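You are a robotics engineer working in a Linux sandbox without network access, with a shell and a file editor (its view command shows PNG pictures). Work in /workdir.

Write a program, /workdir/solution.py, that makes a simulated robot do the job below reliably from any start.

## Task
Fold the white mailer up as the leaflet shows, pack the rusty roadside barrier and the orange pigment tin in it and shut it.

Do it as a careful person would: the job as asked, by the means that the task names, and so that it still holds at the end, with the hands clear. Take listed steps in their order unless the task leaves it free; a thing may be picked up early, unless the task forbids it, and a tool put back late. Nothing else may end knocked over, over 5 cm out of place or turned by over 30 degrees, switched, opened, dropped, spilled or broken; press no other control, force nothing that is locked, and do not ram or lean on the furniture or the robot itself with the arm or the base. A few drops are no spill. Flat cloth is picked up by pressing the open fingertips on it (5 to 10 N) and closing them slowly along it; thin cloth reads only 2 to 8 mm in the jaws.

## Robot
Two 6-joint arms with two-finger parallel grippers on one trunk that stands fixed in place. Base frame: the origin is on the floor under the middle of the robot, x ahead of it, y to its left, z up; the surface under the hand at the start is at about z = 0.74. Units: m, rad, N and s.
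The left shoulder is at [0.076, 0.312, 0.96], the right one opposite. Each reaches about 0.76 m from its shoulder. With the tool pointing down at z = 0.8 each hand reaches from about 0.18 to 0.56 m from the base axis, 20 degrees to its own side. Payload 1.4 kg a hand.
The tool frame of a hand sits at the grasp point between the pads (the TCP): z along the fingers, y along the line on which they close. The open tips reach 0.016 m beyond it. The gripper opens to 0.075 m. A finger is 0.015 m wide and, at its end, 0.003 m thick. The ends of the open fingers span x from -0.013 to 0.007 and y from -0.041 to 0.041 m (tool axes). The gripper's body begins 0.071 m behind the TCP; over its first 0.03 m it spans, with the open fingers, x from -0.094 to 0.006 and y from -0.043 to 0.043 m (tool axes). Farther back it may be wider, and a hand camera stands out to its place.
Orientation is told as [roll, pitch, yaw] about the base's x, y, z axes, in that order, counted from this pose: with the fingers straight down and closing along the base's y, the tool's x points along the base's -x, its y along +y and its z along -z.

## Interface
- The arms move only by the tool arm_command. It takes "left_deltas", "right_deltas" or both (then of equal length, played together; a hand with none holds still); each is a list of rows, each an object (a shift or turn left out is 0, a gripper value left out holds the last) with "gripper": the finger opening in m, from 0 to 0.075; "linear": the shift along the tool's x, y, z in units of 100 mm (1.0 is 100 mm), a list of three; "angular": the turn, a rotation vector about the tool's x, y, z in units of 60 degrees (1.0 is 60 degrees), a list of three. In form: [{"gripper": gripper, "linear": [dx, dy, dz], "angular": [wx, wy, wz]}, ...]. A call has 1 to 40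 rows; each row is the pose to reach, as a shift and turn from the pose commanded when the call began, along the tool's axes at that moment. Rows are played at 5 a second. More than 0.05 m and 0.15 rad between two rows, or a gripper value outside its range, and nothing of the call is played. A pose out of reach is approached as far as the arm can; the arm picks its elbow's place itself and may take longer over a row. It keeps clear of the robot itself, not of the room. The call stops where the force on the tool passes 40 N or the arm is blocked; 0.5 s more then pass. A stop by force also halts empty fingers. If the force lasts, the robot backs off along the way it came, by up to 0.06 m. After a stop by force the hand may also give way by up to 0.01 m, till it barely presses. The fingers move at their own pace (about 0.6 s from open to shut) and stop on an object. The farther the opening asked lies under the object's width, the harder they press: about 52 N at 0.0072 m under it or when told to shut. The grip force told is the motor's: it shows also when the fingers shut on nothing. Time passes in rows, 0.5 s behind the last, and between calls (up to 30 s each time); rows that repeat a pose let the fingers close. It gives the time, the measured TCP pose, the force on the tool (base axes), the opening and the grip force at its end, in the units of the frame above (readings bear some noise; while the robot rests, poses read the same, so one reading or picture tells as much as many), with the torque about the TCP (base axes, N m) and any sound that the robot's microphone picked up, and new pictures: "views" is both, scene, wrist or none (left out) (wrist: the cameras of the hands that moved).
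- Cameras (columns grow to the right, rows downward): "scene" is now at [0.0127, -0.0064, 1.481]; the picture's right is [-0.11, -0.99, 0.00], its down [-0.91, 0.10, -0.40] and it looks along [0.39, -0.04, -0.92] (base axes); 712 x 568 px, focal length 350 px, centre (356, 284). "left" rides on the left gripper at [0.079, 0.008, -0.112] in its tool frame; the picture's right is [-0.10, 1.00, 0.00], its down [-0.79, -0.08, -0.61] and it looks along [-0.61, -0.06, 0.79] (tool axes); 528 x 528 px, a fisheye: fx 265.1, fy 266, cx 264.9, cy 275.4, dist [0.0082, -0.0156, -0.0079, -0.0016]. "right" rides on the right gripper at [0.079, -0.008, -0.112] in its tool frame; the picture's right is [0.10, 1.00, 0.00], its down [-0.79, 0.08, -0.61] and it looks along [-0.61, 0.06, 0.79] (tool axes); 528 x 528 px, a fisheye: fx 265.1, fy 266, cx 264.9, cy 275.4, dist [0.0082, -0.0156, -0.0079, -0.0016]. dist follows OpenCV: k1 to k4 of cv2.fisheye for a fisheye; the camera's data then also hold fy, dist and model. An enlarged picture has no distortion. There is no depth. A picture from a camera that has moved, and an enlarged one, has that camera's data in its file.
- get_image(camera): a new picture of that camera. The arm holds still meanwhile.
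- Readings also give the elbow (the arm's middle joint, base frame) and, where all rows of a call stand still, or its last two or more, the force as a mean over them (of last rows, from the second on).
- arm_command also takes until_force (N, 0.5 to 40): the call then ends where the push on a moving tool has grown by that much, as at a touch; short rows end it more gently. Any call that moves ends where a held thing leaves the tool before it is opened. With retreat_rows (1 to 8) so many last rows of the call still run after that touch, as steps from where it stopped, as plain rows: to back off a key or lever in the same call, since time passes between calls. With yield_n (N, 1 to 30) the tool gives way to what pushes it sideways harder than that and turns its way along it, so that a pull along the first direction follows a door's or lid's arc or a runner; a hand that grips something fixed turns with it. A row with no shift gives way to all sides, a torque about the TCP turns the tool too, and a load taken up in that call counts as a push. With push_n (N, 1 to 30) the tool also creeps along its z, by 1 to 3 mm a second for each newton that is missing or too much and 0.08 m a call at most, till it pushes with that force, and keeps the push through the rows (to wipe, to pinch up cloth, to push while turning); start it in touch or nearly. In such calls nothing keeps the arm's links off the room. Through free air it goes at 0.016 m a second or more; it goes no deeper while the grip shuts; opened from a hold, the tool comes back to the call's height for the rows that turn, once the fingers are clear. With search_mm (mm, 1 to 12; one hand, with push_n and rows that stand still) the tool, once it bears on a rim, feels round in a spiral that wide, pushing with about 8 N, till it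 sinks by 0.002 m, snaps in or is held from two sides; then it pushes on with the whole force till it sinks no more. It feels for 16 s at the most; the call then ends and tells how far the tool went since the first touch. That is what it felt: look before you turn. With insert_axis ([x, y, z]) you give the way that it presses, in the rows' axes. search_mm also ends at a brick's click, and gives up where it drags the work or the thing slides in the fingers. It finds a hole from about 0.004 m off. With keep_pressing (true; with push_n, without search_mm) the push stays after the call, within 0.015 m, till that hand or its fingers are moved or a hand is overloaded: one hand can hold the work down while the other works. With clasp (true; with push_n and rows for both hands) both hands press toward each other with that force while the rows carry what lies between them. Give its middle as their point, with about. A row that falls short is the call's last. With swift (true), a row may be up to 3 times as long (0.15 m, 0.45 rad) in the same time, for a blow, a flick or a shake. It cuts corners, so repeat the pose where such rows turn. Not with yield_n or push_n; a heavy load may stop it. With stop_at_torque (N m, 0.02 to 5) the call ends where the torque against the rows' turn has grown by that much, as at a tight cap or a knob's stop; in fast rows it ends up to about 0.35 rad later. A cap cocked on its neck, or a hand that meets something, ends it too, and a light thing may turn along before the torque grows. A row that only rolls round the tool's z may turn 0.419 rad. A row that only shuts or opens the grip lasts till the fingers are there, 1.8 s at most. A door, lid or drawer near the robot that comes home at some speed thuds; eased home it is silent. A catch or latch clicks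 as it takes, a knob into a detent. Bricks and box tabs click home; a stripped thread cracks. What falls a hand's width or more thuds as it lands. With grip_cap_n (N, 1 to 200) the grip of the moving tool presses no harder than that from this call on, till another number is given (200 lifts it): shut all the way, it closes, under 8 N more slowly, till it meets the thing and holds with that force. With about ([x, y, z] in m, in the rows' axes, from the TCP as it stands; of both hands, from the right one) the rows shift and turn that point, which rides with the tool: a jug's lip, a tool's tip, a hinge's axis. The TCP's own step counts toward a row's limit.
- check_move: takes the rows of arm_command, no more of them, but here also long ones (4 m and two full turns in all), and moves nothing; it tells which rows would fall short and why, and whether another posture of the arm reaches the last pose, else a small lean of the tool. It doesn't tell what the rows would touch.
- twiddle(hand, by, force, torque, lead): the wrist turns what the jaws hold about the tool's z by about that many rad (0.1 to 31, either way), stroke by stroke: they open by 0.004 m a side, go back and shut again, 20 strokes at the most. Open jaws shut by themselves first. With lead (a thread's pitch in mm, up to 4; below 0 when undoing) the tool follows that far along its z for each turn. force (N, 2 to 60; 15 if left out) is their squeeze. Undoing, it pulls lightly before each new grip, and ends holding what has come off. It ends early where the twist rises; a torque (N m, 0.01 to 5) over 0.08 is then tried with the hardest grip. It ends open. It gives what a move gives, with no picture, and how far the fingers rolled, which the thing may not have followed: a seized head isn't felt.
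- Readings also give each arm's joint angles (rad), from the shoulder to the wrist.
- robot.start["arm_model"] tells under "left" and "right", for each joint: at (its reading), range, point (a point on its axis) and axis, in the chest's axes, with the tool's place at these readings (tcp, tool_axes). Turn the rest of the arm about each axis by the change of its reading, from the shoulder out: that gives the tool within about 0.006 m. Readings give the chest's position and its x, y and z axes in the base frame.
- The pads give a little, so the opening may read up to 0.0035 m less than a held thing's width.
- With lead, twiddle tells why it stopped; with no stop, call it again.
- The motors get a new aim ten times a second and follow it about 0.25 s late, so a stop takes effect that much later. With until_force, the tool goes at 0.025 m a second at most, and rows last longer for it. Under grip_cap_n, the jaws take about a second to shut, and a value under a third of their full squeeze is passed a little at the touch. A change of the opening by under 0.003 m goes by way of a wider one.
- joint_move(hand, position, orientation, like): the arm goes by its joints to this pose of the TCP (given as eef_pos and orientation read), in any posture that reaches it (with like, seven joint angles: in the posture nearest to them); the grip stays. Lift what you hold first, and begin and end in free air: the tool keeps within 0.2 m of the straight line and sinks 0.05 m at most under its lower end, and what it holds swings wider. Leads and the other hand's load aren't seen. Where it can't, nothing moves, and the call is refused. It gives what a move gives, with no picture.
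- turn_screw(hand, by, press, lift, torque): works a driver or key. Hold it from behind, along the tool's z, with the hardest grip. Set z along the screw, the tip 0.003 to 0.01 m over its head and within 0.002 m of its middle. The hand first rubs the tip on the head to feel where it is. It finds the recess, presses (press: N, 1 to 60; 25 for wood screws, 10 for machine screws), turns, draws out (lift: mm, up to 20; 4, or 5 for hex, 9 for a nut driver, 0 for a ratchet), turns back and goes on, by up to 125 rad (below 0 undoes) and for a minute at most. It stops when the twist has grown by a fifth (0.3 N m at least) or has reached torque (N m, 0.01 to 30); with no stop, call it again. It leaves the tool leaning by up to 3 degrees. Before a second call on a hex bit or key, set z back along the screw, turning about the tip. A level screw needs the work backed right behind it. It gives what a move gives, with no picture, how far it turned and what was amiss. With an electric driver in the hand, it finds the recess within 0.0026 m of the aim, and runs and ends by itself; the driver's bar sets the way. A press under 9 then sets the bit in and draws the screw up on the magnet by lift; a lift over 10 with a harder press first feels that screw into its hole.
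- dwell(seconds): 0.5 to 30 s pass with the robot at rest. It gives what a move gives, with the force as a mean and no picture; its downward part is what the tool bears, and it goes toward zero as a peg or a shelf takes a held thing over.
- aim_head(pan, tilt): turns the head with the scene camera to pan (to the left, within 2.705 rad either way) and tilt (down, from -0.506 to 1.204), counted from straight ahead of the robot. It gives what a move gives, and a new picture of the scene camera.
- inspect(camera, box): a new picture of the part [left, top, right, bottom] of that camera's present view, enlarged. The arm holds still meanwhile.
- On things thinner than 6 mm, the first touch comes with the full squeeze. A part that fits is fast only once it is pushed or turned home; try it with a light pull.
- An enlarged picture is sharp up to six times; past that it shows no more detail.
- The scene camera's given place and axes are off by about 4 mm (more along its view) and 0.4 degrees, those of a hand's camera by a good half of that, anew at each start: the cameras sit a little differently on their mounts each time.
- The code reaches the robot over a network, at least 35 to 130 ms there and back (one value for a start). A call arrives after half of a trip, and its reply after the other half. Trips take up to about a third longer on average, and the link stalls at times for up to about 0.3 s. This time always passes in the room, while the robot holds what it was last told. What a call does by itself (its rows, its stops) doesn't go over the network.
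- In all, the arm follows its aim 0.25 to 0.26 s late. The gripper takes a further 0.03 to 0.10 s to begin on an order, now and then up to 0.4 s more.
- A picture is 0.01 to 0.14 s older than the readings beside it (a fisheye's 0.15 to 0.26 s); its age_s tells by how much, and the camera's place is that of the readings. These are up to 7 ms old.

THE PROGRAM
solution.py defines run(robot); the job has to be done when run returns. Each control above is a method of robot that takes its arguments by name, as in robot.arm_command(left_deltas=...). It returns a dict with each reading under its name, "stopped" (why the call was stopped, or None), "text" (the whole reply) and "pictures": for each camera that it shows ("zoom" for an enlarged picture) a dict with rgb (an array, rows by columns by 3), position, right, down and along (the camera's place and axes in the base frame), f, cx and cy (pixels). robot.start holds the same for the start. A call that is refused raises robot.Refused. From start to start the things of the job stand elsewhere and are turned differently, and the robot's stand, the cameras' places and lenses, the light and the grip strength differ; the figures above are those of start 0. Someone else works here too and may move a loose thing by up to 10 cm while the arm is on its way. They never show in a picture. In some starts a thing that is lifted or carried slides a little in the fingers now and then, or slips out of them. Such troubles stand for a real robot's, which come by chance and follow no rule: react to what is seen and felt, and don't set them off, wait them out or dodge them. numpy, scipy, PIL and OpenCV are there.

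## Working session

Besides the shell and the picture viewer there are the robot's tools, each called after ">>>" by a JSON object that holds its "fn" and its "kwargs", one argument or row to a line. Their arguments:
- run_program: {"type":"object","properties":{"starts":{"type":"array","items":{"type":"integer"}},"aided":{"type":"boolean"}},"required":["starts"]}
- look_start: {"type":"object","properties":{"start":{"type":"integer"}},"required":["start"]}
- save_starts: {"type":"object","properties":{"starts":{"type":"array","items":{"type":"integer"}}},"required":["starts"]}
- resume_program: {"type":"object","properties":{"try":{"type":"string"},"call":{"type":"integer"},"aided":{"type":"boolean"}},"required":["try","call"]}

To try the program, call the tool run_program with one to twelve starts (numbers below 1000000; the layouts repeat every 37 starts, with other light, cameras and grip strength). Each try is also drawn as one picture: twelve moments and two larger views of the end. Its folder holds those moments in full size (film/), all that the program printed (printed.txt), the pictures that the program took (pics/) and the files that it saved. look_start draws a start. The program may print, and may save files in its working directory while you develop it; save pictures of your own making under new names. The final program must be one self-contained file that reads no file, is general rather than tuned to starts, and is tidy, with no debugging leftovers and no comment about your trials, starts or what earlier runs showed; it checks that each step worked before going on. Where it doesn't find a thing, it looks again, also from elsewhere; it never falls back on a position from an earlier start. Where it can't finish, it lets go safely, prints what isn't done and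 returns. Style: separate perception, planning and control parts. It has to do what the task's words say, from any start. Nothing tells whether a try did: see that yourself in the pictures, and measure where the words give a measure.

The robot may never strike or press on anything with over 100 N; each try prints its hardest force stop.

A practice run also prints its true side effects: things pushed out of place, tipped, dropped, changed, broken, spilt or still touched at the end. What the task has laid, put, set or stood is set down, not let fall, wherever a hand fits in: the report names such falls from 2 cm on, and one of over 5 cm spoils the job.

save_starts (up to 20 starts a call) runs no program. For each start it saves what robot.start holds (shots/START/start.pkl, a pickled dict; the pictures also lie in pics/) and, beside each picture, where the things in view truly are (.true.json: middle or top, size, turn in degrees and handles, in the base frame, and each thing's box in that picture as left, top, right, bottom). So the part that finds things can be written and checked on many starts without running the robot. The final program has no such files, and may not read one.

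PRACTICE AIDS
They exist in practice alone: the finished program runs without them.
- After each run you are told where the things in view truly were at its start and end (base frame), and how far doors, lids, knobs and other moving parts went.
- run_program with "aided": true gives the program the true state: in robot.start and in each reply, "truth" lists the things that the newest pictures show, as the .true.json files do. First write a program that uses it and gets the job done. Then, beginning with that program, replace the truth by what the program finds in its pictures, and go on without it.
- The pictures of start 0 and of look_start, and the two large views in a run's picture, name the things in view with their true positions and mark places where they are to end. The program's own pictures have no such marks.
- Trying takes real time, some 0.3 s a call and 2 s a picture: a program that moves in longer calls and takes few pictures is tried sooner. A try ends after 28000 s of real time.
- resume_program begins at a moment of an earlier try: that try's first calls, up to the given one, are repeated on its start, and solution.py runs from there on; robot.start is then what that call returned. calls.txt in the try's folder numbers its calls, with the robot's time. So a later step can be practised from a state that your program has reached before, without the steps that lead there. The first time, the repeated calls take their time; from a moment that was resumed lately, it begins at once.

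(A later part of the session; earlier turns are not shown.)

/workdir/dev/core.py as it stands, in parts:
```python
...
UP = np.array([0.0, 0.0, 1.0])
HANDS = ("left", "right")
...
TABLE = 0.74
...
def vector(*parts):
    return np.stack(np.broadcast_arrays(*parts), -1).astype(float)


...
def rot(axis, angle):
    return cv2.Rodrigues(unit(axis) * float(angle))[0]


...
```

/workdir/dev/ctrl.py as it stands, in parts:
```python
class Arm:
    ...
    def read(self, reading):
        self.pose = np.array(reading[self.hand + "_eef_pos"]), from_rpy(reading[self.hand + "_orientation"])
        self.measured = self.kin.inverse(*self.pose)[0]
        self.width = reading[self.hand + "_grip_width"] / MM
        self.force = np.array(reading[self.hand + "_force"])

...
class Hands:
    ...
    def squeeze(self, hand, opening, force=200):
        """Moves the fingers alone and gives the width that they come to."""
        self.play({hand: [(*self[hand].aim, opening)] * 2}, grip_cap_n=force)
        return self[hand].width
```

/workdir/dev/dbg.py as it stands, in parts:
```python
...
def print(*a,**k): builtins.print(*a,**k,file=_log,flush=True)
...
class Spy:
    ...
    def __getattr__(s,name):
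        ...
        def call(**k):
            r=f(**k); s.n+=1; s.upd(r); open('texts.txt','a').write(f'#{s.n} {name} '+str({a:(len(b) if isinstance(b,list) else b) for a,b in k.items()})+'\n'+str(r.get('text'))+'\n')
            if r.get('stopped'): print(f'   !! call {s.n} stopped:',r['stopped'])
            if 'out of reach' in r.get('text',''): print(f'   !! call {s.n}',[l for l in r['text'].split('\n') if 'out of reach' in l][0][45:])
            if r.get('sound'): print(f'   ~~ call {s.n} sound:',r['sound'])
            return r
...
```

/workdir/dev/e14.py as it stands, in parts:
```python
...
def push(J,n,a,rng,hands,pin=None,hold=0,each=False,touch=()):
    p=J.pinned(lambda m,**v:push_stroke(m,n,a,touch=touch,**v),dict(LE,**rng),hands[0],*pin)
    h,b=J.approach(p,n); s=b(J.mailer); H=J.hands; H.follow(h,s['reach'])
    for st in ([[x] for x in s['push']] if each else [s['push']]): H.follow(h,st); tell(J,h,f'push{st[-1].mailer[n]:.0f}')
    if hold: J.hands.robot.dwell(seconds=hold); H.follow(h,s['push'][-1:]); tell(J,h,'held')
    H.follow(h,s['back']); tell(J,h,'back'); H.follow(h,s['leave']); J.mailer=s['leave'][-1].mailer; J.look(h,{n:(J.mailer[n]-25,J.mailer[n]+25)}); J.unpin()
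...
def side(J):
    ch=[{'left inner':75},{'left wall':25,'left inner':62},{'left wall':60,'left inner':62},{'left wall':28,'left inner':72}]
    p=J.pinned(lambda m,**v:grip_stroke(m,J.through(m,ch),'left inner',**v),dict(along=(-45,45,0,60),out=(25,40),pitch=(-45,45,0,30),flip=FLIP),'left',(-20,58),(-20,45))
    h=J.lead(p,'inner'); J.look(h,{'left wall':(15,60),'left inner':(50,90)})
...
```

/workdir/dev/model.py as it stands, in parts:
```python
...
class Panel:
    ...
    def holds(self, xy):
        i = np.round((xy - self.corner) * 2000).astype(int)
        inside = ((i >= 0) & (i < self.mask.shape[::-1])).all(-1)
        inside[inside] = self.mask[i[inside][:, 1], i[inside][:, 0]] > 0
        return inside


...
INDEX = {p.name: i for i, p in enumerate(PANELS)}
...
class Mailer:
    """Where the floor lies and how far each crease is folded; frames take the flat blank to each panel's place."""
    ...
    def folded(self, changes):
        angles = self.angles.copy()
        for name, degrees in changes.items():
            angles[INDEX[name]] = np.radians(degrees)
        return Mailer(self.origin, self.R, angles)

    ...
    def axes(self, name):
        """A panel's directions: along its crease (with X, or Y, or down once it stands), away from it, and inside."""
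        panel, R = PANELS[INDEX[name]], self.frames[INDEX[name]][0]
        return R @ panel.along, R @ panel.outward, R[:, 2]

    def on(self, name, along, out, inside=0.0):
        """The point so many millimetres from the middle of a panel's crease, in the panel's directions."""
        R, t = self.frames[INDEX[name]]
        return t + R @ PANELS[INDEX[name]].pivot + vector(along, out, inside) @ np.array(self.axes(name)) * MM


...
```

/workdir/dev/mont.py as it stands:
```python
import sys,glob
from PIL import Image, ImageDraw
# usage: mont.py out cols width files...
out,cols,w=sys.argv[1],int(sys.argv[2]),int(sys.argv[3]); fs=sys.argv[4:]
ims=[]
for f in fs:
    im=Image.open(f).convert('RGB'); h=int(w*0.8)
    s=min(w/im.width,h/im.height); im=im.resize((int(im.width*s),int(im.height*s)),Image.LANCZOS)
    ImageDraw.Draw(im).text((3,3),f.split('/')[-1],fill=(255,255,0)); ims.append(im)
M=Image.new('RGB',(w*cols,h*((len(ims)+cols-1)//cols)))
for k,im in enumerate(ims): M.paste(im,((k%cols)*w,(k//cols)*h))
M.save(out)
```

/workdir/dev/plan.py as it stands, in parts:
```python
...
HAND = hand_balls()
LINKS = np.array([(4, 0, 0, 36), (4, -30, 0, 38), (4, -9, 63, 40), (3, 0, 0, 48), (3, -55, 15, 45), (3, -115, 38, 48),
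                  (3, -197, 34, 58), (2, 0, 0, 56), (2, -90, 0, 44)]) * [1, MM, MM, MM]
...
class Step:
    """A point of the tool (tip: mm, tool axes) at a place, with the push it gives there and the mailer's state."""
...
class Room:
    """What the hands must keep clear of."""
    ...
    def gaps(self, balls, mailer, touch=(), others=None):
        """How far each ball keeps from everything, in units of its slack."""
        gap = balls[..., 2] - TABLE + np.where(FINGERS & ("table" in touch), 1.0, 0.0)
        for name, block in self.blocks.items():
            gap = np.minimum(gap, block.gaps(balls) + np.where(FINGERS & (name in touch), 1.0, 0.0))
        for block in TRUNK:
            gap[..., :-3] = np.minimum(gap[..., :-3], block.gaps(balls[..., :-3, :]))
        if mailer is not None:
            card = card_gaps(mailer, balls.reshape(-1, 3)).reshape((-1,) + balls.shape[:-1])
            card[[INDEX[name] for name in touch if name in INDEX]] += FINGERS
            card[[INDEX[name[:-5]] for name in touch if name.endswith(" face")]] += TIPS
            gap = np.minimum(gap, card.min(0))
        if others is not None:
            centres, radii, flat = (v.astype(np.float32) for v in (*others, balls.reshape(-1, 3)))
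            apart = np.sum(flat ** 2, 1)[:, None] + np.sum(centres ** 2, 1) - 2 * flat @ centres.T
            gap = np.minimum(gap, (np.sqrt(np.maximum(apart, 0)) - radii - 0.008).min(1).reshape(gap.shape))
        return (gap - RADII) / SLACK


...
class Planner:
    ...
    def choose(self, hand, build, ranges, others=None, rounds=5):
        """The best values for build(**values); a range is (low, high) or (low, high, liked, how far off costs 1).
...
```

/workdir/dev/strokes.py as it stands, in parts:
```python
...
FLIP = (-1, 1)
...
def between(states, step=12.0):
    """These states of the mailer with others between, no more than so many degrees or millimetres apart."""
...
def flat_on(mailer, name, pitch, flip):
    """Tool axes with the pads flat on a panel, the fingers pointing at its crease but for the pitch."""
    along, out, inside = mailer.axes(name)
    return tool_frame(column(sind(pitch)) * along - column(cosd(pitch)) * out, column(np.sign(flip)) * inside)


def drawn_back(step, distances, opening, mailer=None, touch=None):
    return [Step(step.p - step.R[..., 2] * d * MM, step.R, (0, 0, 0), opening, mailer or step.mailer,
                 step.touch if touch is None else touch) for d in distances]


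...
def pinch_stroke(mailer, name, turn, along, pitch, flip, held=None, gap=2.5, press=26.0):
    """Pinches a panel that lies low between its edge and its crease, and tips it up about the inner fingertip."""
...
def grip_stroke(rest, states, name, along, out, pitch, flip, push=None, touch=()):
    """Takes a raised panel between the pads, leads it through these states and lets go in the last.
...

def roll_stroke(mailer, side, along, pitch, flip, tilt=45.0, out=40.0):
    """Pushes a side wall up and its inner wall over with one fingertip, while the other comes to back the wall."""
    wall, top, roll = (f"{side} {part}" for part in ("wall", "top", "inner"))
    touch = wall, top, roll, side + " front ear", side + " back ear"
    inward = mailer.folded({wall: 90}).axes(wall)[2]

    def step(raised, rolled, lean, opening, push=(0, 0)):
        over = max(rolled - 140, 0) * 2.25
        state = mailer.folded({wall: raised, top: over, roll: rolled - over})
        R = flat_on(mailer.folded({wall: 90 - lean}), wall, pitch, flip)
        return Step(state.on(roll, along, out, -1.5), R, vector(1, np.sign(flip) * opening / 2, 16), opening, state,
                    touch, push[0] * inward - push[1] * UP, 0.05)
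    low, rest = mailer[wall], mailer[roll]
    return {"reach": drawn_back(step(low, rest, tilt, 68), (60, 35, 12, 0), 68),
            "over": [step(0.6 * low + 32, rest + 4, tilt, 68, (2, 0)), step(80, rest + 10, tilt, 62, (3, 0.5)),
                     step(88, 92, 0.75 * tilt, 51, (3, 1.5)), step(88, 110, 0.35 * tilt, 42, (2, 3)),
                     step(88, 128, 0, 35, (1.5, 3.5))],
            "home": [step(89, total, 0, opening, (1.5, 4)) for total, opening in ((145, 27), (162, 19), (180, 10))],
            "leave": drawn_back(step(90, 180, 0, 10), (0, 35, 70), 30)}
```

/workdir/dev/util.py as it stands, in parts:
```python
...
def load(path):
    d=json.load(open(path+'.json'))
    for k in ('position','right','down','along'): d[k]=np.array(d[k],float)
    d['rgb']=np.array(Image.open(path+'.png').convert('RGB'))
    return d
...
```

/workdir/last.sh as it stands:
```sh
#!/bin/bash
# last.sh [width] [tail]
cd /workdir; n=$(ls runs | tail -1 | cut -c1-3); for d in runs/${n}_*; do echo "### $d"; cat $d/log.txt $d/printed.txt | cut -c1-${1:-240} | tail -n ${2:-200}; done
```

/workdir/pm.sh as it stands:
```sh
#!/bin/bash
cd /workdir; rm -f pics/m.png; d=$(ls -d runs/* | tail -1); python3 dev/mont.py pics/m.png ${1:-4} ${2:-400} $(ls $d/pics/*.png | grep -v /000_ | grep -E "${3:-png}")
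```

>>> {"fn": "resume_program", "kwargs": {
  "try": "034_start2",
  "call": 228,
  "aided": true
}}

```text
start 2: the program ran to its end; ended at 489 s after 21 calls; force stops 0; side effects: order box is still touched; picture: runs/036_start2/film.png
truly, at the start (base frame, m): white mailer middle [0.426, 0.18, 0.741], turned -42.0 degrees; rusty roadside barrier middle [0.4, -0.359, 0.752], turned 166.0 degrees; white mailer inside top [0.429, 0.183, 0.743], turned -42.0 degrees; orange pigment tin middle [0.401, -0.219, 0.749], turned 87.0 degrees; white mailer right front ear middle [0.454, 0.03, 0.741], turned to -0.0 degrees (shut 90.0, open 0.0); white mailer left inner wall middle [0.277, 0.317, 0.741], turned to 0.0 degrees (shut 90.0, open 0.0); white mailer left wall top middle [0.303, 0.293, 0.741], turned to 0.0 degrees (shut 90.0, open 0.0); white mailer left back ear middle [0.398, 0.331, 0.741], turned to 0.0 degrees (shut 90.0, open 0.0); white mailer left outer wall middle [0.329, 0.269, 0.741], turned to 0.0 degrees (shut 90.0, open 0.0); mailer leaflet middle [0.687, -0.216, 0.873], turned -95.0 degrees; white mailer front wall middle [0.363, 0.111, 0.741], turned to 0.0 degrees (shut 90.0, open 0.0); white mailer left lid wing middle [0.47, 0.394, 0.741], turned to 0.0 degrees (shut 90.0, open 0.0); white mailer right inner wall middle [0.576, 0.044, 0.741], turned to 0.0 degrees (shut 90.0, open 0.0); white mailer right wall top middle [0.549, 0.068, 0.741], turned to 0.0 degrees (shut 90.0, open 0.0); white mailer right outer wall middle [0.523, 0.092, 0.741], turned to 0.0 degrees (shut 90.0, open 0.0); white mailer left front ear middle [0.273, 0.194, 0.741], turned to -0.0 degrees (shut 90.0, open 0.0)
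truly, at the end (base frame, m): white mailer middle [0.394, 0.144, 0.741], turned -77.0 degrees; rusty roadside barrier middle [0.4, -0.359, 0.752], turned 166.0 degrees; white mailer inside top [0.397, 0.145, 0.743], turned -77.0 degrees; orange pigment tin middle [0.401, -0.219, 0.749], turned 87.0 degrees; white mailer left wall top middle [0.373, 0.237, 0.806], turned to 90.8 degrees (shut 90.0, open 0.0); white mailer left front ear middle [0.338, 0.229, 0.774], turned to 89.5 degrees (shut 90.0, open 0.0); white mailer left inner wall middle [0.373, 0.233, 0.774], turned to 88.6 degrees (shut 90.0, open 0.0); white mailer left outer wall middle [0.372, 0.24, 0.774], turned to 89.5 degrees (shut 90.0, open 0.0); white mailer right outer wall middle [0.423, 0.016, 0.742], turned to 0.1 degrees (shut 90.0, open 0.0); white mailer front wall middle [0.333, 0.13, 0.774], turned to 88.0 degrees (shut 90.0, open 0.0); white mailer right front ear middle [0.344, 0.012, 0.772], turned to -33.8 degrees (shut 90.0, open 0.0); white mailer right wall top middle [0.43, -0.019, 0.742], turned to -0.1 degrees (shut 90.0, open 0.0); white mailer back wall middle [0.485, 0.165, 0.742], turned to 0.0 degrees (shut 90.0, open 0.0); white mailer right back ear middle [0.511, 0.045, 0.742], turned to 0.5 degrees (shut 90.0, open 0.0); white mailer right inner wall middle [0.438, -0.053, 0.742], turned to -0.0 degrees (shut 90.0, open 0.0); white mailer left back ear middle [0.457, 0.284, 0.742], turned to 0.4 degrees (shut 90.0, open 0.0)
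truly, parts that move: white mailer right front ear turns from 90 (shut) to 0 (open) degrees: -0 at the start, -33.8 to -0 on the way, -33.8 at the end; white mailer left inner wall turns from 90 (shut) to 0 (open) degrees: 0 at the start, 0 to 126.8 on the way, 88.6 at the end; white mailer left wall top turns from 90 (shut) to 0 (open) degrees: 0 at the start, 0 to 92.1 on the way, 90.8 at the end; white mailer left back ear turns from 90 (shut) to 0 (open) degrees: 0 at the start, 0 to 0.4 on the way, 0.4 at the end; white mailer left outer wall turns from 90 (shut) to 0 (open) degrees: 0 at the start, 0 to 90.5 on the way, 89.5 at the end; white mailer front wall turns from 90 (shut) to 0 (open) degrees: 0 at the start, 0 to 88 on the way, 88 at the end; white mailer left lid wing turns from 90 (shut) to 0 (open) degrees: 0 at the start, 0 to 0 on the way, 0 at the end; white mailer right inner wall turns from 90 (shut) to 0 (open) degrees: 0 at the start, 0 to 0 on the way, -0 at the end
```

```bash
cd /workdir; ./last.sh
```

```text
### runs/036_start2
>> press
  [229] loose L tip[-92, -25, 34] err[3, -2, 7] w=13.0 F[0, -1, 1] | front=88 Lfe=90 Lwall=90 Ltop=45 Linner=127 Rfe=-34 @394,144,-77
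  [230] leaned L tip[-92, -25, 32] err[1, 6, 6] w=12.7 F[-2, -5, 5] | front=88 Lfe=90 Lwall=90 Ltop=49 Linner=125 Rfe=-34 @394,144,-77
  [231] dz8 f0 L tip[-91, -28, 26] err[1, 4, 9] w=12.4 F[1, 2, 6] | front=88 Lfe=90 Lwall=90 Ltop=50 Linner=124 Rfe=-34 @394,144,-77
  [232] dz13 f0 L tip[-91, -30, 22] err[1, 2, 9] w=12.4 F[0, 1, 5] | front=88 Lfe=90 Lwall=90 Ltop=51 Linner=124 Rfe=-34 @394,144,-77
  [233] dz15 f8 L tip[-92, -32, 16] err[1, 0, 5] w=12.4 F[-2, -2, 12] | front=88 Lfe=90 Lwall=90 Ltop=52 Linner=123 Rfe=-34 @394,144,-77
  [234] dz16 f16 L tip[-91, -32, 16] err[1, 0, 6] w=12.4 F[0, 4, 19] | front=88 Lfe=90 Lwall=90 Ltop=54 Linner=122 Rfe=-34 @394,144,-77
  [235] dz17 f22 L tip[-93, -35, 14] err[0, -3, 5] w=12.7 F[0, 2, 24] | front=88 Lfe=90 Lwall=90 Ltop=67 Linner=110 Rfe=-34 @394,144,-77
  [236] dz18 f27 L tip[-94, -37, 11] err[-1, -5, 3] w=12.4 F[-2, 1, 29] | front=88 Lfe=90 Lwall=90 Ltop=70 Linner=107 Rfe=-34 @394,144,-77
  [237] open6 cap8 L tip[-95, -36, 10] err[-2, -4, 2] w=9.5 F[0, 0, 29] | front=88 Lfe=90 Lwall=90 Ltop=88 Linner=93 Rfe=-34 @394,144,-77
  [238] open6 cap15 L tip[-95, -35, 11] err[-2, -3, 3] w=9.2 F[0, 4, 29] | front=88 Lfe=90 Lwall=90 Ltop=88 Linner=93 Rfe=-34 @394,144,-77
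  [239] open0 cap30 L tip[-95, -35, 10] err[-3, -3, 2] w=8.9 F[1, 3, 29] | front=88 Lfe=90 Lwall=90 Ltop=88 Linner=93 Rfe=-34 @394,144,-77
  [240] open0 cap200 L tip[-96, -35, 11] err[-3, -3, 2] w=8.6 F[1, 4, 28] | front=88 Lfe=90 Lwall=90 Ltop=88 Linner=93 Rfe=-34 @394,144,-77
  [241] open12 cap200 L tip[-94, -36, 10] err[-1, -4, 2] w=11.6 F[-1, 0, 29] | front=88 Lfe=90 Lwall=90 Ltop=92 Linner=88 Rfe=-34 @394,144,-77
  [242] open0 cap15 L tip[-95, -35, 10] err[-2, -3, 2] w=9.5 F[-1, 3, 27] | front=88 Lfe=90 Lwall=90 Ltop=92 Linner=88 Rfe=-34 @394,144,-77
  [245] eased L tip[-93, -30, 13] err[-1, 2, -3] w=9.2 F[0, 3, -3] | front=88 Lfe=90 Lwall=90 Ltop=92 Linner=88 Rfe=-34 @394,144,-77
  [246] open L tip[-91, -31, 15] err[1, 1, -1] w=30.2 F[0, 2, -2] | front=88 Lfe=90 Lwall=90 Ltop=91 Linner=89 Rfe=-34 @394,144,-77
  [247] off L tip[-91, -32, 86] err[1, 0, 0] w=30.2 F[0, 0, -1] | front=88 Lfe=90 Lwall=90 Ltop=91 Linner=89 Rfe=-34 @394,144,-77
== press call 249 t=488 real=51
```

```bash
cd /workdir; grep -n -i "click\|sound\|heard\|micro" runs/036_start2/texts.txt runs/036_start2/calls.txt | head; sed -n '/^#237/,/^#238/p' runs/036_start2/texts.txt
./pm.sh 2 700
```

```text
runs/036_start2/texts.txt:203:heard: click, click
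#237 arm_command {'grip_cap_n': 8, 'left_deltas': 2}
time: 478.0
left_eef_pos: [0.3454, 0.2317, 0.764]
left_orientation: [0.025, 0.344, 0.23]
left_force: [0.0, -0.2, 28.8]
left_mean force: [1.32, 0.65, 28.67]
left_wrist_torque: [0.54, -1.96, -0.1]
left_grip_width: 0.0095
left_finger_force: 6.8
left_joint angles: [0.131, 0.833, 0.0, 1.677, 0.963, 1.475, 0.34]
left_elbow: [0.2729, 0.2718, 1.1379]
right_eef_pos: [0.3898, 0.0873, 0.7585]
right_orientation: [0.169, 0.213, -0.806]
right_force: [-0.3, -0.5, 21.5]
right_mean force: [0.0, -0.64, 21.66]
right_wrist_torque: [-0.04, -0.12, -0.01]
right_grip_width: 0.0
right_finger_force: 43.8
right_joint angles: [0.71, 1.012, 0.0, 1.285, 0.684, 1.353, 1.552]
right_elbow: [0.245, -0.141, 1.1]
left joints allow a turn about the tool's z of: [2.443, -1.745]
chest position: [-0.0004, -0.0002, 0.96]
chest axes: [[1.0, 0.0, 0.0006], [0.0, 1.0, 0.0003], [-0.0006, -0.0003, 1.0]]
head pan, tilt: [-0.002, 1.15]
heard: click, click
#238 arm_command {'grip_cap_n': 15, 'left_deltas': 2}
```

View /workdir/pics/m.png

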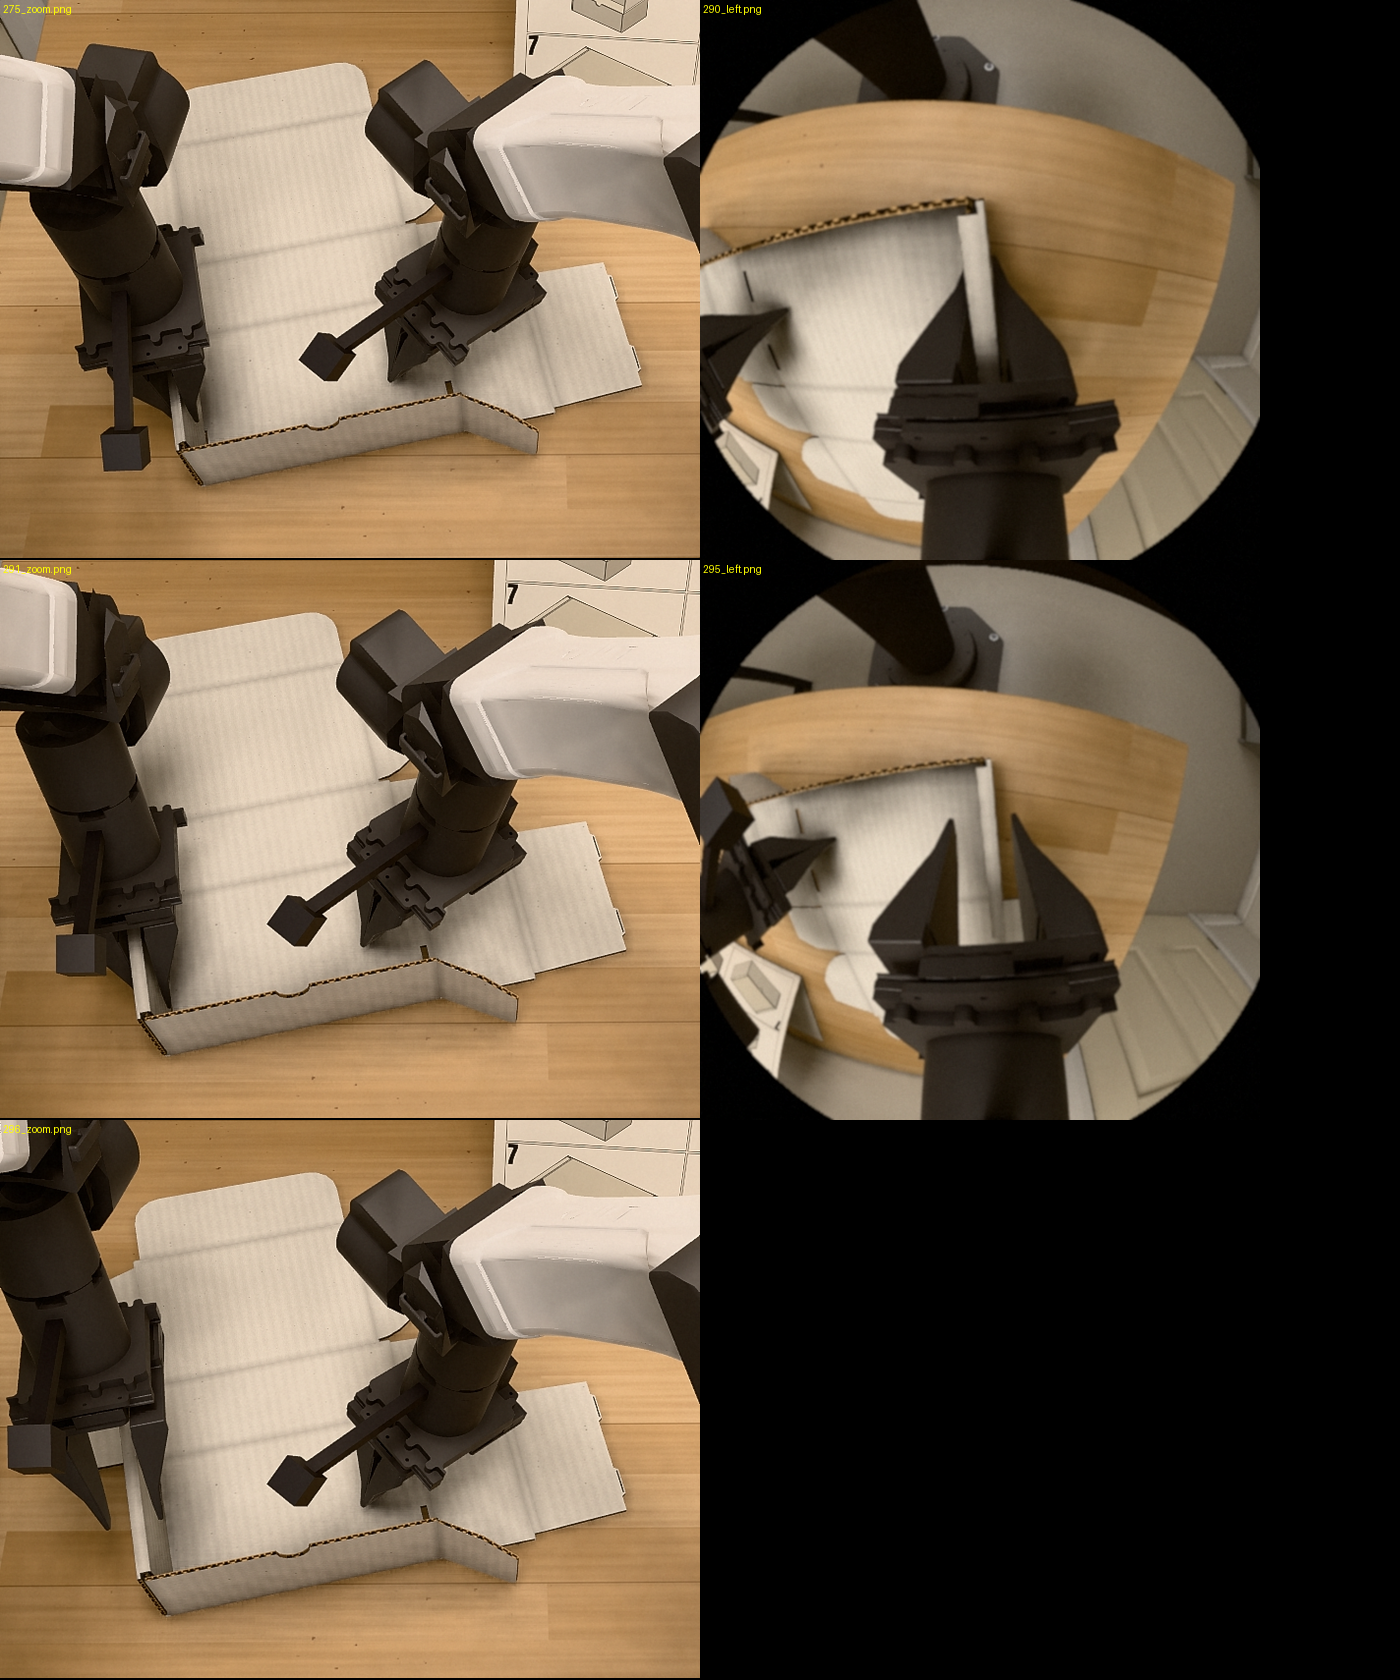

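```bash
cd /workdir
cat dev/lib.py dev/t18.py dev/why.py dev/fake.py; python3 - <<'E'
import pickle,numpy as np
L=pickle.load(open('/workdir/dev/layouts.pkl','rb')); print(type(L)); 
for k in (L if isinstance(L,dict) else range(len(L))): print(k,L[k])
E
```

```text
import json,sys,os,glob,pickle
from PIL import Image
for _f in os.environ.get('PARTS','core model vision').split(): exec(open(f'/workdir/dev/{_f}.py').read())
np.set_printoptions(precision=4, suppress=True, linewidth=200)
def loadpic(path):
    path=path[:-4] if path.endswith('.png') else path
    d=json.load(open(path+'.json')); d['rgb']=np.array(Image.open(path+'.png').convert('RGB')); return d
def overlay(view,m,scale=2,all=True):
    im=cv2.resize(view.rgb,None,fx=scale,fy=scale,interpolation=cv2.INTER_CUBIC).copy()
    panel,place,pix,nor=outline_in(view,m.frames)
    if len(pix):
      off,f=find_edges(view,pix,nor,3)
      for p,o,ff in zip(pix,off,f):
        c=(0,255,0) if ff and abs(o)<1.3 else (255,0,0)
        cv2.circle(im,tuple(np.round(((p+0.5)*scale-0.5)*16).astype(int).tolist()),16,c,-1,cv2.LINE_AA,4)
    return im
def save(ims,path='/workdir/pics/m.png',cols=3):
    h=max(i.shape[0] for i in ims); w=max(i.shape[1] for i in ims); cols=min(cols,len(ims))
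    out=np.zeros((h*((len(ims)+cols-1)//cols),w*cols,3),np.uint8)
    for k,i in enumerate(ims): out[k//cols*h:k//cols*h+i.shape[0],k%cols*w:k%cols*w+i.shape[1]]=i
    Image.fromarray(out).save(path)
def truth(s,cam='scene'):
    return {x['name']:x for x in json.load(open(f'/workdir/shots/{s}/pics/000_{cam}.true.json'))['things']}
def start(s): return pickle.load(open(f'/workdir/shots/{s}/start.pkl','rb'))
def recs(d):
    out=[]; f=open(d+'/rec.pkl','rb')
    try:
        while True: out.append(pickle.load(f))
    except EOFError: return out
def lastrun(): return sorted(glob.glob('/workdir/runs/*'))[-1]
import os,time; os.environ['PARTS']='core model vision plan survey strokes why'
exec(open('/workdir/dev/lib.py').read())
room=Room(); pl=Planner(room)
def f(c): return f"{c:<2.0f}" if c<100 else '- '
def lid(m,h,a,b):
    st=between([m.folded({'back':x}) for x in (a,b)],30)
    def build(**k):
        s=grip_stroke(st[0],st,'lid',touch=('left wing','right wing','flap'),**k); s.pop('leave'); return s
    return pl.choose(h,build,dict(along=(-70,70),out=(60,105),pitch=(-80,80),flip=FLIP),rounds=3)
def wing(m,w,b):
    m=m.folded({'left wing':40})
    st=between([m.folded({'left wing':w,'back':x}) for x in (0,b)],30)
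    return pl.choose('left',lambda **k:grip_stroke(m,st,'left wing',**k),dict(along=(-25,25,0,90),out=(12,30),pitch=(-40,40,0,45),flip=FLIP),rounds=2)

part=int(sys.argv[1]); t=time.time()
if part==2:
  for yaw,x,y in ((-100,.36,.1),(-60,.38,.08)):
    m=Mailer([x,y,TABLE],rot(UP,np.radians(yaw))); c,v=wing(m,70,80); m=m.folded({'left wing':40})
    print(round(c),{k:round(x) for k,x in v.items()}); print(why(pl,'left',grip_stroke(m,between([m.folded({'left wing':70,'back':x}) for x in (0,80)],30),'left wing',**v)))
  sys.exit()
for yaw in ((-125,-110,-95),(-65,-50,-35))[part]:
  for x in (0.34,0.38,0.42):
    row=[]
    for y in (0.0,0.1,0.2):
        m=Mailer([x,y,TABLE],rot(UP,np.radians(yaw))); h=HANDS[1-part]
        row.append(''.join(f(wing(m,w,b)[0]) for w,b in ((55,60),(55,85),(90,85)))+' '+''.join(f(lid(m,h,a,b)[0]) for a,b in ((25,135),(40,135),(75,145))))
    print(f'{yaw:4} {x:.2f}',*row,sep=' | ',flush=True)
def why(pl,hand,stroke,others=None):
    """per step: tightest joint, tightest gap"""
    kin=pl.kin[hand]; out=[]
    for part,steps in stroke.items():
        row=[]
        for s in steps:
            q,mg=kin.inverse(s.p,s.R); d=np.minimum(q-kin.LOW,kin.HIGH-q); j=d.argmin()
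            b=arm_balls(kin,q,s.opening); g=pl.room.gaps(b,s.mailer,s.touch,others); i=g.argmin()
            t=''
            if mg<0.15: t+=f"J{j+1}={np.degrees(q[j]):.0f}" if d[j]<=mg+1e-9 else f"far{mg:.2f}"
            if g[i]<0.7:
                who='finger' if FINGERS[i] else 'link' if i>=len(HAND) else 'cam' if HAND[i,0]>0.01 else 'body'
                cg=card_gaps(s.mailer,b[i:i+1])[:,0]; cg[[INDEX[n] for n in s.touch if n in INDEX]]+=FINGERS[i]; cg[[INDEX[n[:-5]] for n in s.touch if n.endswith(' face')]]+=TIPS[i]
                c={PANELS[cg.argmin()].name:cg.min(),'table':b[i,2]-TABLE+(FINGERS[i] and 'table' in s.touch),'trunk':min(k.gaps(b[i]) for k in TRUNK),**{k:v.gaps(b[i]) for k,v in pl.room.blocks.items()}}
                k=min(c,key=c.get); k=k if (c[k]-RADII[i])/SLACK[i]<g[i]+0.05 else 'arm'
                t+=f" {who}/{k}:{g[i]:.1f}"
            row.append(t or '.')
        out.append(part+': '+', '.join(row))
    return '\n'.join(out)
"""dry run: fake.py checkpoint  (perfect arms, looks change nothing)"""
import sys,os,time; os.chdir('/tmp'); cp=sys.argv[1]
src=open('/workdir/solution.py').read().replace("open('/workdir/resume.txt').read().strip()",repr(cp)).replace("_log=open('log.txt','w')","_log=sys.stdout").replace("import builtins, pickle","import sys, builtins, pickle")
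exec(src); exec(open('/workdir/dev/why.py').read())
def play(s,rows,**o):
    SPY.n+=1
    for h,poses in rows.items():
        a=s[h]; *a.aim,a.opening=poses[-1]; a.adrift=False; a.width=max(a.opening,3) if a.opening!=40 else 68
        a.measured=a.target-a.offsets-a.kin.sag(a.target)+a.kin.FLEX*a.torque; a.pose=a.kin.forward(a.measured)[:2]; SPY.t+=0.2*len(poses)+0.6
    return True
Hands.play=play
def instrument(cls):
    cls.look=lambda s,*a,**k:None
    ch=Planner.choose
    def choose2(s,hand,build,ranges,*a,**k):
        t=time.time(); c,v=ch(s,hand,build,ranges,*a,**k)
        if not getattr(s,'quiet',0):
            print(f"  plan {hand[0].upper()} {c:.1f}",' '.join(f'{k}={x:.0f}' for k,x in v.items()),f'{time.time()-t:.1f}s')
            if c>float(os.environ.get('WHY',1e9)): print(why(s,hand,build(**v),*a[:1]))
        return c,v
    Planner.choose=choose2
tell=lambda *a:None; snap=tell
class R: start={'time':1}; Refused=Exception; dwell=lambda **k:{}
run(R)
<class 'dict'>
0 {'table': (np.float64(0.31000000000000016), np.float64(0.9000000000000007), np.float64(-0.43999999999999984), np.float64(0.46000000000000096)), 'leaflet': (array([ 0.79449333, -0.23034518,  0.875     ]), np.float64(0.045690563805803684)), 'mailer': (array([0.445, 0.142, 0.74 ]), array([[ 0.61566148,  0.78801075,  0.        ],
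       [-0.78801075,  0.61566148,  0.        ],
       [ 0.        ,  0.        ,  1.        ]])), 'barrier': ([0.484, -0.181, 0.752], 99.0), 'tin': [0.58, -0.167, 0.749]}
1 {'table': (np.float64(0.19000000000000009), np.float64(0.5400000000000004), np.float64(-0.33499999999999974), np.float64(0.560000000000001)), 'leaflet': None, 'mailer': (array([0.375, 0.286, 0.74 ]), array([[-0.40673664,  0.91354546,  0.        ],
       [-0.91354546, -0.40673664,  0.        ],
       [ 0.        ,  0.        ,  1.        ]])), 'barrier': ([0.351, -0.204, 0.752], 20.0), 'tin': [0.37, -0.098, 0.749]}
2 {'table': (np.float64(0.2650000000000001), np.float64(0.8550000000000006), np.float64(-0.4849999999999999), np.float64(0.42000000000000093)), 'leaflet': (array([ 0.71365095, -0.21212514,  0.875     ]), np.float64(-0.02247008508119347)), 'mailer': (array([0.426, 0.18 , 0.74 ]), array([[ 0.74314483,  0.66913061,  0.        ],
       [-0.66913061,  0.74314483,  0.        ],
       [ 0.        ,  0.        ,  1.        ]])), 'barrier': ([0.4, -0.359, 0.752], 166.0), 'tin': [0.401, -0.219, 0.749]}
3 {'table': (np.float64(0.2650000000000001), np.float64(0.7200000000000005), np.float64(-0.4899999999999999), np.float64(0.4100000000000009)), 'leaflet': None, 'mailer': (array([0.428, 0.152, 0.74 ]), array([[-0.30901699,  0.95105652,  0.        ],
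       [-0.95105652, -0.30901699,  0.        ],
       [ 0.        ,  0.        ,  1.        ]])), 'barrier': ([0.419, -0.315, 0.752], 75.0), 'tin': [0.334, -0.143, 0.749]}
4 {'table': (np.float64(0.2650000000000001), np.float64(0.7500000000000006), np.float64(-0.32999999999999974), np.float64(0.5800000000000011)), 'leaflet': (array([ 0.75229478, -0.12291979,  0.875     ]), np.float64(-0.031183570567707288)), 'mailer': (array([0.443, 0.219, 0.74 ]), array([[ 0.35836795,  0.93358043,  0.        ],
       [-0.93358043,  0.35836795,  0.        ],
       [ 0.        ,  0.        ,  1.        ]])), 'barrier': ([0.354, -0.042, 0.752], 0.0), 'tin': [0.468, -0.136, 0.749]}
5 {'table': (np.float64(0.2100000000000001), np.float64(0.6750000000000005), np.float64(-0.33499999999999974), np.float64(0.5750000000000012)), 'leaflet': None, 'mailer': (array([0.345, 0.265, 0.74 ]), array([[-0.2419219 ,  0.97029573,  0.        ],
       [-0.97029573, -0.2419219 ,  0.        ],
       [ 0.        ,  0.        ,  1.        ]])), 'barrier': ([0.489, -0.217, 0.752], -104.0), 'tin': [0.339, -0.026, 0.749]}
6 {'table': (np.float64(0.2100000000000001), np.float64(0.6700000000000005), np.float64(-0.3749999999999998), np.float64(0.520000000000001)), 'leaflet': None, 'mailer': (array([0.451, 0.191, 0.74 ]), array([[ 0.98480775, -0.17364818,  0.        ],
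       [ 0.17364818,  0.98480775,  0.        ],
       [ 0.        ,  0.        ,  1.        ]])), 'barrier': ([0.282, -0.099, 0.752], -91.0), 'tin': [0.309, -0.208, 0.749]}
7 {'table': (np.float64(0.2000000000000001), np.float64(0.725610000000002), np.float64(-0.2799999999999997), np.float64(0.565000000000001)), 'leaflet': (array([ 0.62174357, -0.05282322,  0.875     ]), np.float64(-0.030114955295296206)), 'mailer': (array([0.291, 0.37 , 0.74 ]), array([[ 0.06975647,  0.99756405,  0.        ],
       [-0.99756405,  0.06975647,  0.        ],
       [ 0.        ,  0.        ,  1.        ]])), 'barrier': ([0.319, -0.105, 0.752], -80.0), 'tin': [0.299, 0.043, 0.749]}
8 {'table': (np.float64(0.31000000000000016), np.float64(0.7750000000000006), np.float64(-0.3849999999999998), np.float64(0.5150000000000011)), 'leaflet': (array([ 0.80170782, -0.17477847,  0.875     ]), np.float64(0.0022780157011057494)), 'mailer': (array([0.495, 0.218, 0.74 ]), array([[ 0.39073113,  0.92050485,  0.        ],
       [-0.92050485,  0.39073113,  0.        ],
       [ 0.        ,  0.        ,  1.        ]])), 'barrier': ([0.538, -0.246, 0.752], -146.0), 'tin': [0.52, -0.138, 0.749]}
9 {'table': (np.float64(0.31000000000000016), np.float64(0.9050000000000007), np.float64(-0.3799999999999998), np.float64(0.5250000000000009)), 'leaflet': (array([ 0.76613369, -0.15141374,  0.875     ]), np.float64(0.1629642706797857)), 'mailer': (array([0.442, 0.19 , 0.74 ]), array([[ 0.30901699,  0.95105652,  0.        ],
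       [-0.95105652,  0.30901699,  0.        ],
       [ 0.        ,  0.        ,  1.        ]])), 'barrier': ([0.436, -0.15, 0.752], -73.0), 'tin': [0.528, -0.102, 0.749]}
10 {'table': (np.float64(0.2600000000000001), np.float64(0.7400000000000005), np.float64(-0.33999999999999975), np.float64(0.560000000000001)), 'leaflet': (array([ 0.75329034, -0.12848762,  0.875     ]), np.float64(-0.03752390654927246)), 'mailer': (array([0.409, 0.25 , 0.74 ]), array([[-0.190809  ,  0.98162718,  0.        ],
       [-0.98162718, -0.190809  ,  0.        ],
       [ 0.        ,  0.        ,  1.        ]])), 'barrier': ([0.516, -0.159, 0.752], 15.0), 'tin': [0.402, -0.072, 0.749]}
11 {'table': (np.float64(0.2650000000000001), np.float64(0.7250000000000005), np.float64(-0.3849999999999998), np.float64(0.520000000000001)), 'leaflet': None, 'mailer': (array([0.371, 0.141, 0.74 ]), array([[ 0.25881905,  0.96592583,  0.        ],
       [-0.96592583,  0.25881905,  0.        ],
       [ 0.        ,  0.        ,  1.        ]])), 'barrier': ([0.49, -0.195, 0.752], 19.0), 'tin': [0.356, -0.221, 0.749]}
12 {'table': (np.float64(0.2000000000000001), np.float64(0.5850000000000004), np.float64(-0.4899999999999999), np.float64(0.4100000000000009)), 'leaflet': None, 'mailer': (array([ 0.371, -0.001,  0.74 ]), array([[ 0.60181502, -0.79863551,  0.        ],
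       [ 0.79863551,  0.60181502,  0.        ],
       [ 0.        ,  0.        ,  1.        ]])), 'barrier': ([0.392, -0.348, 0.752], -31.0), 'tin': [0.403, -0.234, 0.749]}
13 {'table': (np.float64(0.2050000000000001), np.float64(0.7550000000000006), np.float64(-0.4299999999999998), np.float64(0.46500000000000086)), 'leaflet': (array([ 0.66743189, -0.22428543,  0.875     ]), np.float64(0.05552563059193434)), 'mailer': (array([0.441, 0.172, 0.74 ]), array([[-0.190809  ,  0.98162718,  0.        ],
       [-0.98162718, -0.190809  ,  0.        ],
       [ 0.        ,  0.        ,  1.        ]])), 'barrier': ([0.369, -0.172, 0.752], -16.0), 'tin': [0.483, -0.286, 0.749]}
14 {'table': (np.float64(0.2000000000000001), np.float64(0.7300000000000005), np.float64(-0.3899999999999998), np.float64(0.510000000000001)), 'leaflet': (array([ 0.66084233, -0.17221242,  0.875     ]), np.float64(0.027880207979012937)), 'mailer': (array([0.328, 0.166, 0.74 ]), array([[-0.89100652, -0.4539905 ,  0.        ],
       [ 0.4539905 , -0.89100652,  0.        ],
       [ 0.        ,  0.        ,  1.        ]])), 'barrier': ([0.235, -0.264, 0.752], 66.0), 'tin': [0.419, -0.074, 0.749]}
15 {'table': (np.float64(0.30000000000000016), np.float64(0.8878399999999972), np.float64(-0.4899999999999999), np.float64(0.4100000000000009)), 'leaflet': (array([ 0.76111287, -0.2579877 ,  0.875     ]), np.float64(-0.16459086637394363)), 'mailer': (array([0.456, 0.083, 0.74 ]), array([[ 0.7313537 ,  0.68199836,  0.        ],
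       [-0.68199836,  0.7313537 ,  0.        ],
       [ 0.        ,  0.        ,  1.        ]])), 'barrier': ([0.432, -0.237, 0.752], 38.0), 'tin': [0.44, -0.342, 0.749]}
16 {'table': (np.float64(0.16199000000000005), np.float64(0.7400000000000005), np.float64(-0.32999999999999974), np.float64(0.5700000000000011)), 'leaflet': (array([ 0.6363385 , -0.07087417,  0.875     ]), np.float64(-0.0091040721993046)), 'mailer': (array([0.311, 0.281, 0.74 ]), array([[ 0.5      ,  0.8660254,  0.       ],
       [-0.8660254,  0.5      ,  0.       ],
       [ 0.       ,  0.       ,  1.       ]])), 'barrier': ([0.243, -0.012, 0.752], 108.0), 'tin': [0.484, 0.033, 0.749]}
17 {'table': (np.float64(0.31000000000000016), np.float64(0.7450000000000006), np.float64(-0.3899999999999998), np.float64(0.510000000000001)), 'leaflet': (array([ 0.76097478, -0.12797902,  0.875     ]), np.float64(-0.09169878790050909)), 'mailer': (array([0.458, 0.187, 0.74 ]), array([[ 0.30901699,  0.95105652,  0.        ],
       [-0.95105652,  0.30901699,  0.        ],
       [ 0.        ,  0.        ,  1.        ]])), 'barrier': ([0.498, -0.148, 0.752], -21.0), 'tin': [0.359, -0.289, 0.749]}
18 {'table': (np.float64(0.2500000000000001), np.float64(0.7117500000000023), np.float64(-0.2799999999999997), np.float64(0.605000000000001)), 'leaflet': (array([ 0.72345578, -0.07707039,  0.875     ]), np.float64(0.029257764715461466)), 'mailer': (array([0.394, 0.308, 0.74 ]), array([[-0.25881905,  0.96592583,  0.        ],
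       [-0.96592583, -0.25881905,  0.        ],
       [ 0.        ,  0.        ,  1.        ]])), 'barrier': ([0.471, 0.024, 0.752], 121.0), 'tin': [0.307, -0.074, 0.749]}
19 {'table': (np.float64(0.2050000000000001), np.float64(0.7700000000000006), np.float64(-0.2799999999999997), np.float64(0.6150000000000012)), 'leaflet': (array([ 0.69922144, -0.03163978,  0.875     ]), np.float64(-0.017234955392348598)), 'mailer': (array([0.402, 0.359, 0.74 ]), array([[ 0.17364818,  0.98480775,  0.        ],
       [-0.98480775,  0.17364818,  0.        ],
       [ 0.        ,  0.        ,  1.        ]])), 'barrier': ([0.413, -0.11, 0.752], 3.0), 'tin': [0.528, 0.04, 0.749]}
```

```bash
cd /workdir; python3 - <<'E'
import re
s=open('dev/strokes.py').read()
i=s.index('def roll_stroke')
s=s[:i]+'''def roll_stroke(mailer, side, along, pitch, tilt=45.0, seat=15.0, out=40.0, press=27.0):
    """Pushes a side wall up and its inner wall over with one fingertip, while the other comes to back the wall.

    Then the hand slides down till its body bears on the roll, whose tabs go home at a light squeeze.
    """
    wall, top, roll = (f"{side} {part}" for part in ("wall", "top", "inner"))
    touch = wall, top, roll, side + " front ear", side + " back ear"
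    inward, flip = mailer.folded({wall: 90}).axes(wall)[2], 1 if side == "right" else -1

    def step(raised, rolled, lean, opening, push=(0, 0)):
        over = max(rolled - 140, 0) * 2.25
        state = mailer.folded({wall: raised, top: over, roll: rolled - over})
        R = flat_on(mailer.folded({wall: 90 - lean}), wall, pitch, flip)
        return Step(state.on(roll, along, out, -1.5), R, vector(5, flip * opening / 2, 16), opening, state,
                    touch, push[0] * inward - push[1] * UP, 0.05)
    low, rest = mailer[wall], mailer[roll]
    home = mailer.folded({wall: 90, top: 90, roll: 90})

    def seated(height, force=0.0, opening=12):
        return Step(home.on(wall, seat - 63.5, 66.5 + height, 3.2), flat_on(home, wall, 46.5, flip), (3, 0, -71),
                    opening, home, (*touch, "floor", "table", *(name + "!" for name in (*touch, "front"))),
                    -force * UP, 0.03)
    return {"reach": drawn_back(step(low, rest, tilt, 68), (60, 35, 12, 0), 68),
            "over": [step(0.6 * low + 32, rest + 4, tilt, 68, (2, 0)), step(80, rest + 10, tilt, 62, (3, 0.5)),
                     step(88, 92, 0.75 * tilt, 51, (3, 1.5)), step(88, 110, 0.35 * tilt, 42, (2, 3)),
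                     step(88, 128, 0, 35, (1.5, 3.5))],
            "home": [step(89, total, 0, opening, (1.5, 4)) for total, opening in ((145, 27), (162, 19), (175, 12))],
            "seat": [seated(14, 3), seated(3, 4), seated(2, press / 2), seated(0, press)],
            "leave": drawn_back(seated(8, opening=26), (0, 45, 100), 26)}
'''
open('dev/strokes.py','w').write(s)
s=open('dev/plan.py').read()
s=s.replace('''            gap = np.minimum(gap, card.min(0))''','''            card[[INDEX[name[:-1]] for name in touch if name.endswith("!")]] += PALM
            gap = np.minimum(gap, card.min(0))''')
s=s.replace('''SLACK =''','''PALM = np.r_[(HAND[:, 2] > -0.11) & (HAND[:, 4] == 0), np.zeros(len(LINKS))] * 0.016
SLACK =''')
open('dev/plan.py','w').write(s)
s=open('dev/dbg.py').read()
s=s.replace("if r.get('sound'): print(f'   ~~ call {s.n} sound:',r['sound'])","if 'heard' in r.get('text',''): print(f'   ~~ call {s.n}',r['text'][r['text'].index('heard'):].split('\\n')[0])")
open('dev/dbg.py','w').write(s)
E
cat > dev/t22.py <<'E'
import os,time; os.environ['PARTS']='core model vision plan survey strokes why'
exec(open('/workdir/dev/lib.py').read())
room=Room(); pl=Planner(room)
def f(c): return f"{c:<3.0f}" if c<100 else '-  '
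def thr(m,ch):
    st=[m]
    for c in ch: st.append(st[-1].folded(c))
    return between(st[1:],20)
def grip(m,h,n,ch,**r): return (h,lambda **k:grip_stroke(m,thr(m,ch),n,**k),dict(r,flip=FLIP))
def pinch(m,h,n,al): return (h,lambda **k:pinch_stroke(m,n,48,**k),dict(along=al,pitch=(-35,35,0,12),flip=FLIP))
F={'front':88}
def side(h): return h
def OPS(m0):
    o={}
    for s in HANDS:
        S=s[0].upper(); e=s+' back ear'; m=m0.folded(F)
        o[S+'bePin']=pinch(m,s,e,(-5,15))
        o[S+'beOv']=grip(m.folded({e:35}),s,e,[{e:60},{e:150},{e:100}],along=(-10,15),out=(20,32),pitch=(-50,50,0,45))
        m=m.folded({'left back ear':85,'right back ear':85})
        o[S+'up65']=grip(m,s,e,[{e:88},{'back':65},{'back':35}],along=(-15,15),out=(15,40),pitch=(-50,100))
        o[S+'up90']=grip(m.folded({'back':30}),s,e,[{e:88},{'back':91}],along=(-10,20),out=(15,40),pitch=(-20,100))
        n=s+' inner'; m=m0
        o[S+'inPin']=pinch(m,s,n,(-40,40))
        o[S+'inOv']=grip(m.folded({n:35}),s,n,[{n:60},{n:146},{n:90}],along=(-45,45),out=(22,35),pitch=(-50,50,0,45))
        m=m0.folded({'front':88,'back':90,**{f'{a} {b} ear':87 for a in HANDS for b in ('front','back')},'left inner':72,'right inner':72})
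        o[S+'lift']=grip(m,s,n,[{n:75},{s+' wall':25,n:62},{s+' wall':60,n:62},{s+' wall':28,n:72}],along=(-45,45,0,60),out=(25,40),pitch=(-45,45,0,30))
        m=m.folded({s+' wall':26,n:67})
        o[S+'roll']=(s,lambda m=m,s=s,**k:roll_stroke(m,s,**k),dict(along=(-30,25),pitch=(0,50),tilt=(30,50,45,10)))
    return o
if __name__=='__main__':
  if sys.argv[1]=='why':
    x,y,yaw=map(float,sys.argv[2:5]); o=OPS(Mailer([x,y,TABLE],rot(UP,np.radians(yaw))))
    for k in sys.argv[5:]:
        h,b,r=o[k]; c,v=pl.choose(h,b,r); print(k,round(c),{k:round(x) for k,x in v.items()}); print(why(pl,h,b(**v)))
  else:
    first=1
    for yaw in map(float,sys.argv[1:]):
      for x in (0.33,0.38):
        for y in (-0.04,0.04,0.12):
          o=OPS(Mailer([x,y,TABLE],rot(UP,np.radians(yaw))))
          if first: print(' '*16,' '.join(f'{k:6}' for k in o)); first=0
          print(f'{yaw:4.0f} {x:.2f} {y:5.2f} ',' '.join(f'{f(pl.choose(*v,rounds=3)[0]):6}' for v in o.values()),flush=True)
E
export OMP_NUM_THREADS=1; time python3 dev/t22.py why .36 0 -90 Lroll Rroll Lup65 Lup90 LbeOv
```

```text
TypeError: only length-1 arrays can be converted to Python scalars

The above exception was the direct cause of the following exception:

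Traceback (most recent call last):
  File "/workdir/dev/t22.py", line 34, in <module>
    h,b,r=o[k]; c,v=pl.choose(h,b,r); print(k,round(c),{k:round(x) for k,x in v.items()}); print(why(pl,h,b(**v)))
                    ~~~~~~~~~^^^^^^^
  File "<string>", line 152, in choose
  File "/workdir/dev/t22.py", line 28, in <lambda>
    o[S+'roll']=(s,lambda m=m,s=s,**k:roll_stroke(m,s,**k),dict(along=(-30,25),pitch=(0,50),tilt=(30,50,45,10)))
                                      ~~~~~~~~~~~^^^^^^^^^
  File "<string>", line 166, in roll_stroke
  File "<string>", line 156, in step
  File "<string>", line 107, in folded
ValueError: setting an array element with a sequence.

real	0m1.247s
user	0m0.898s
sys	0m0.169s
```

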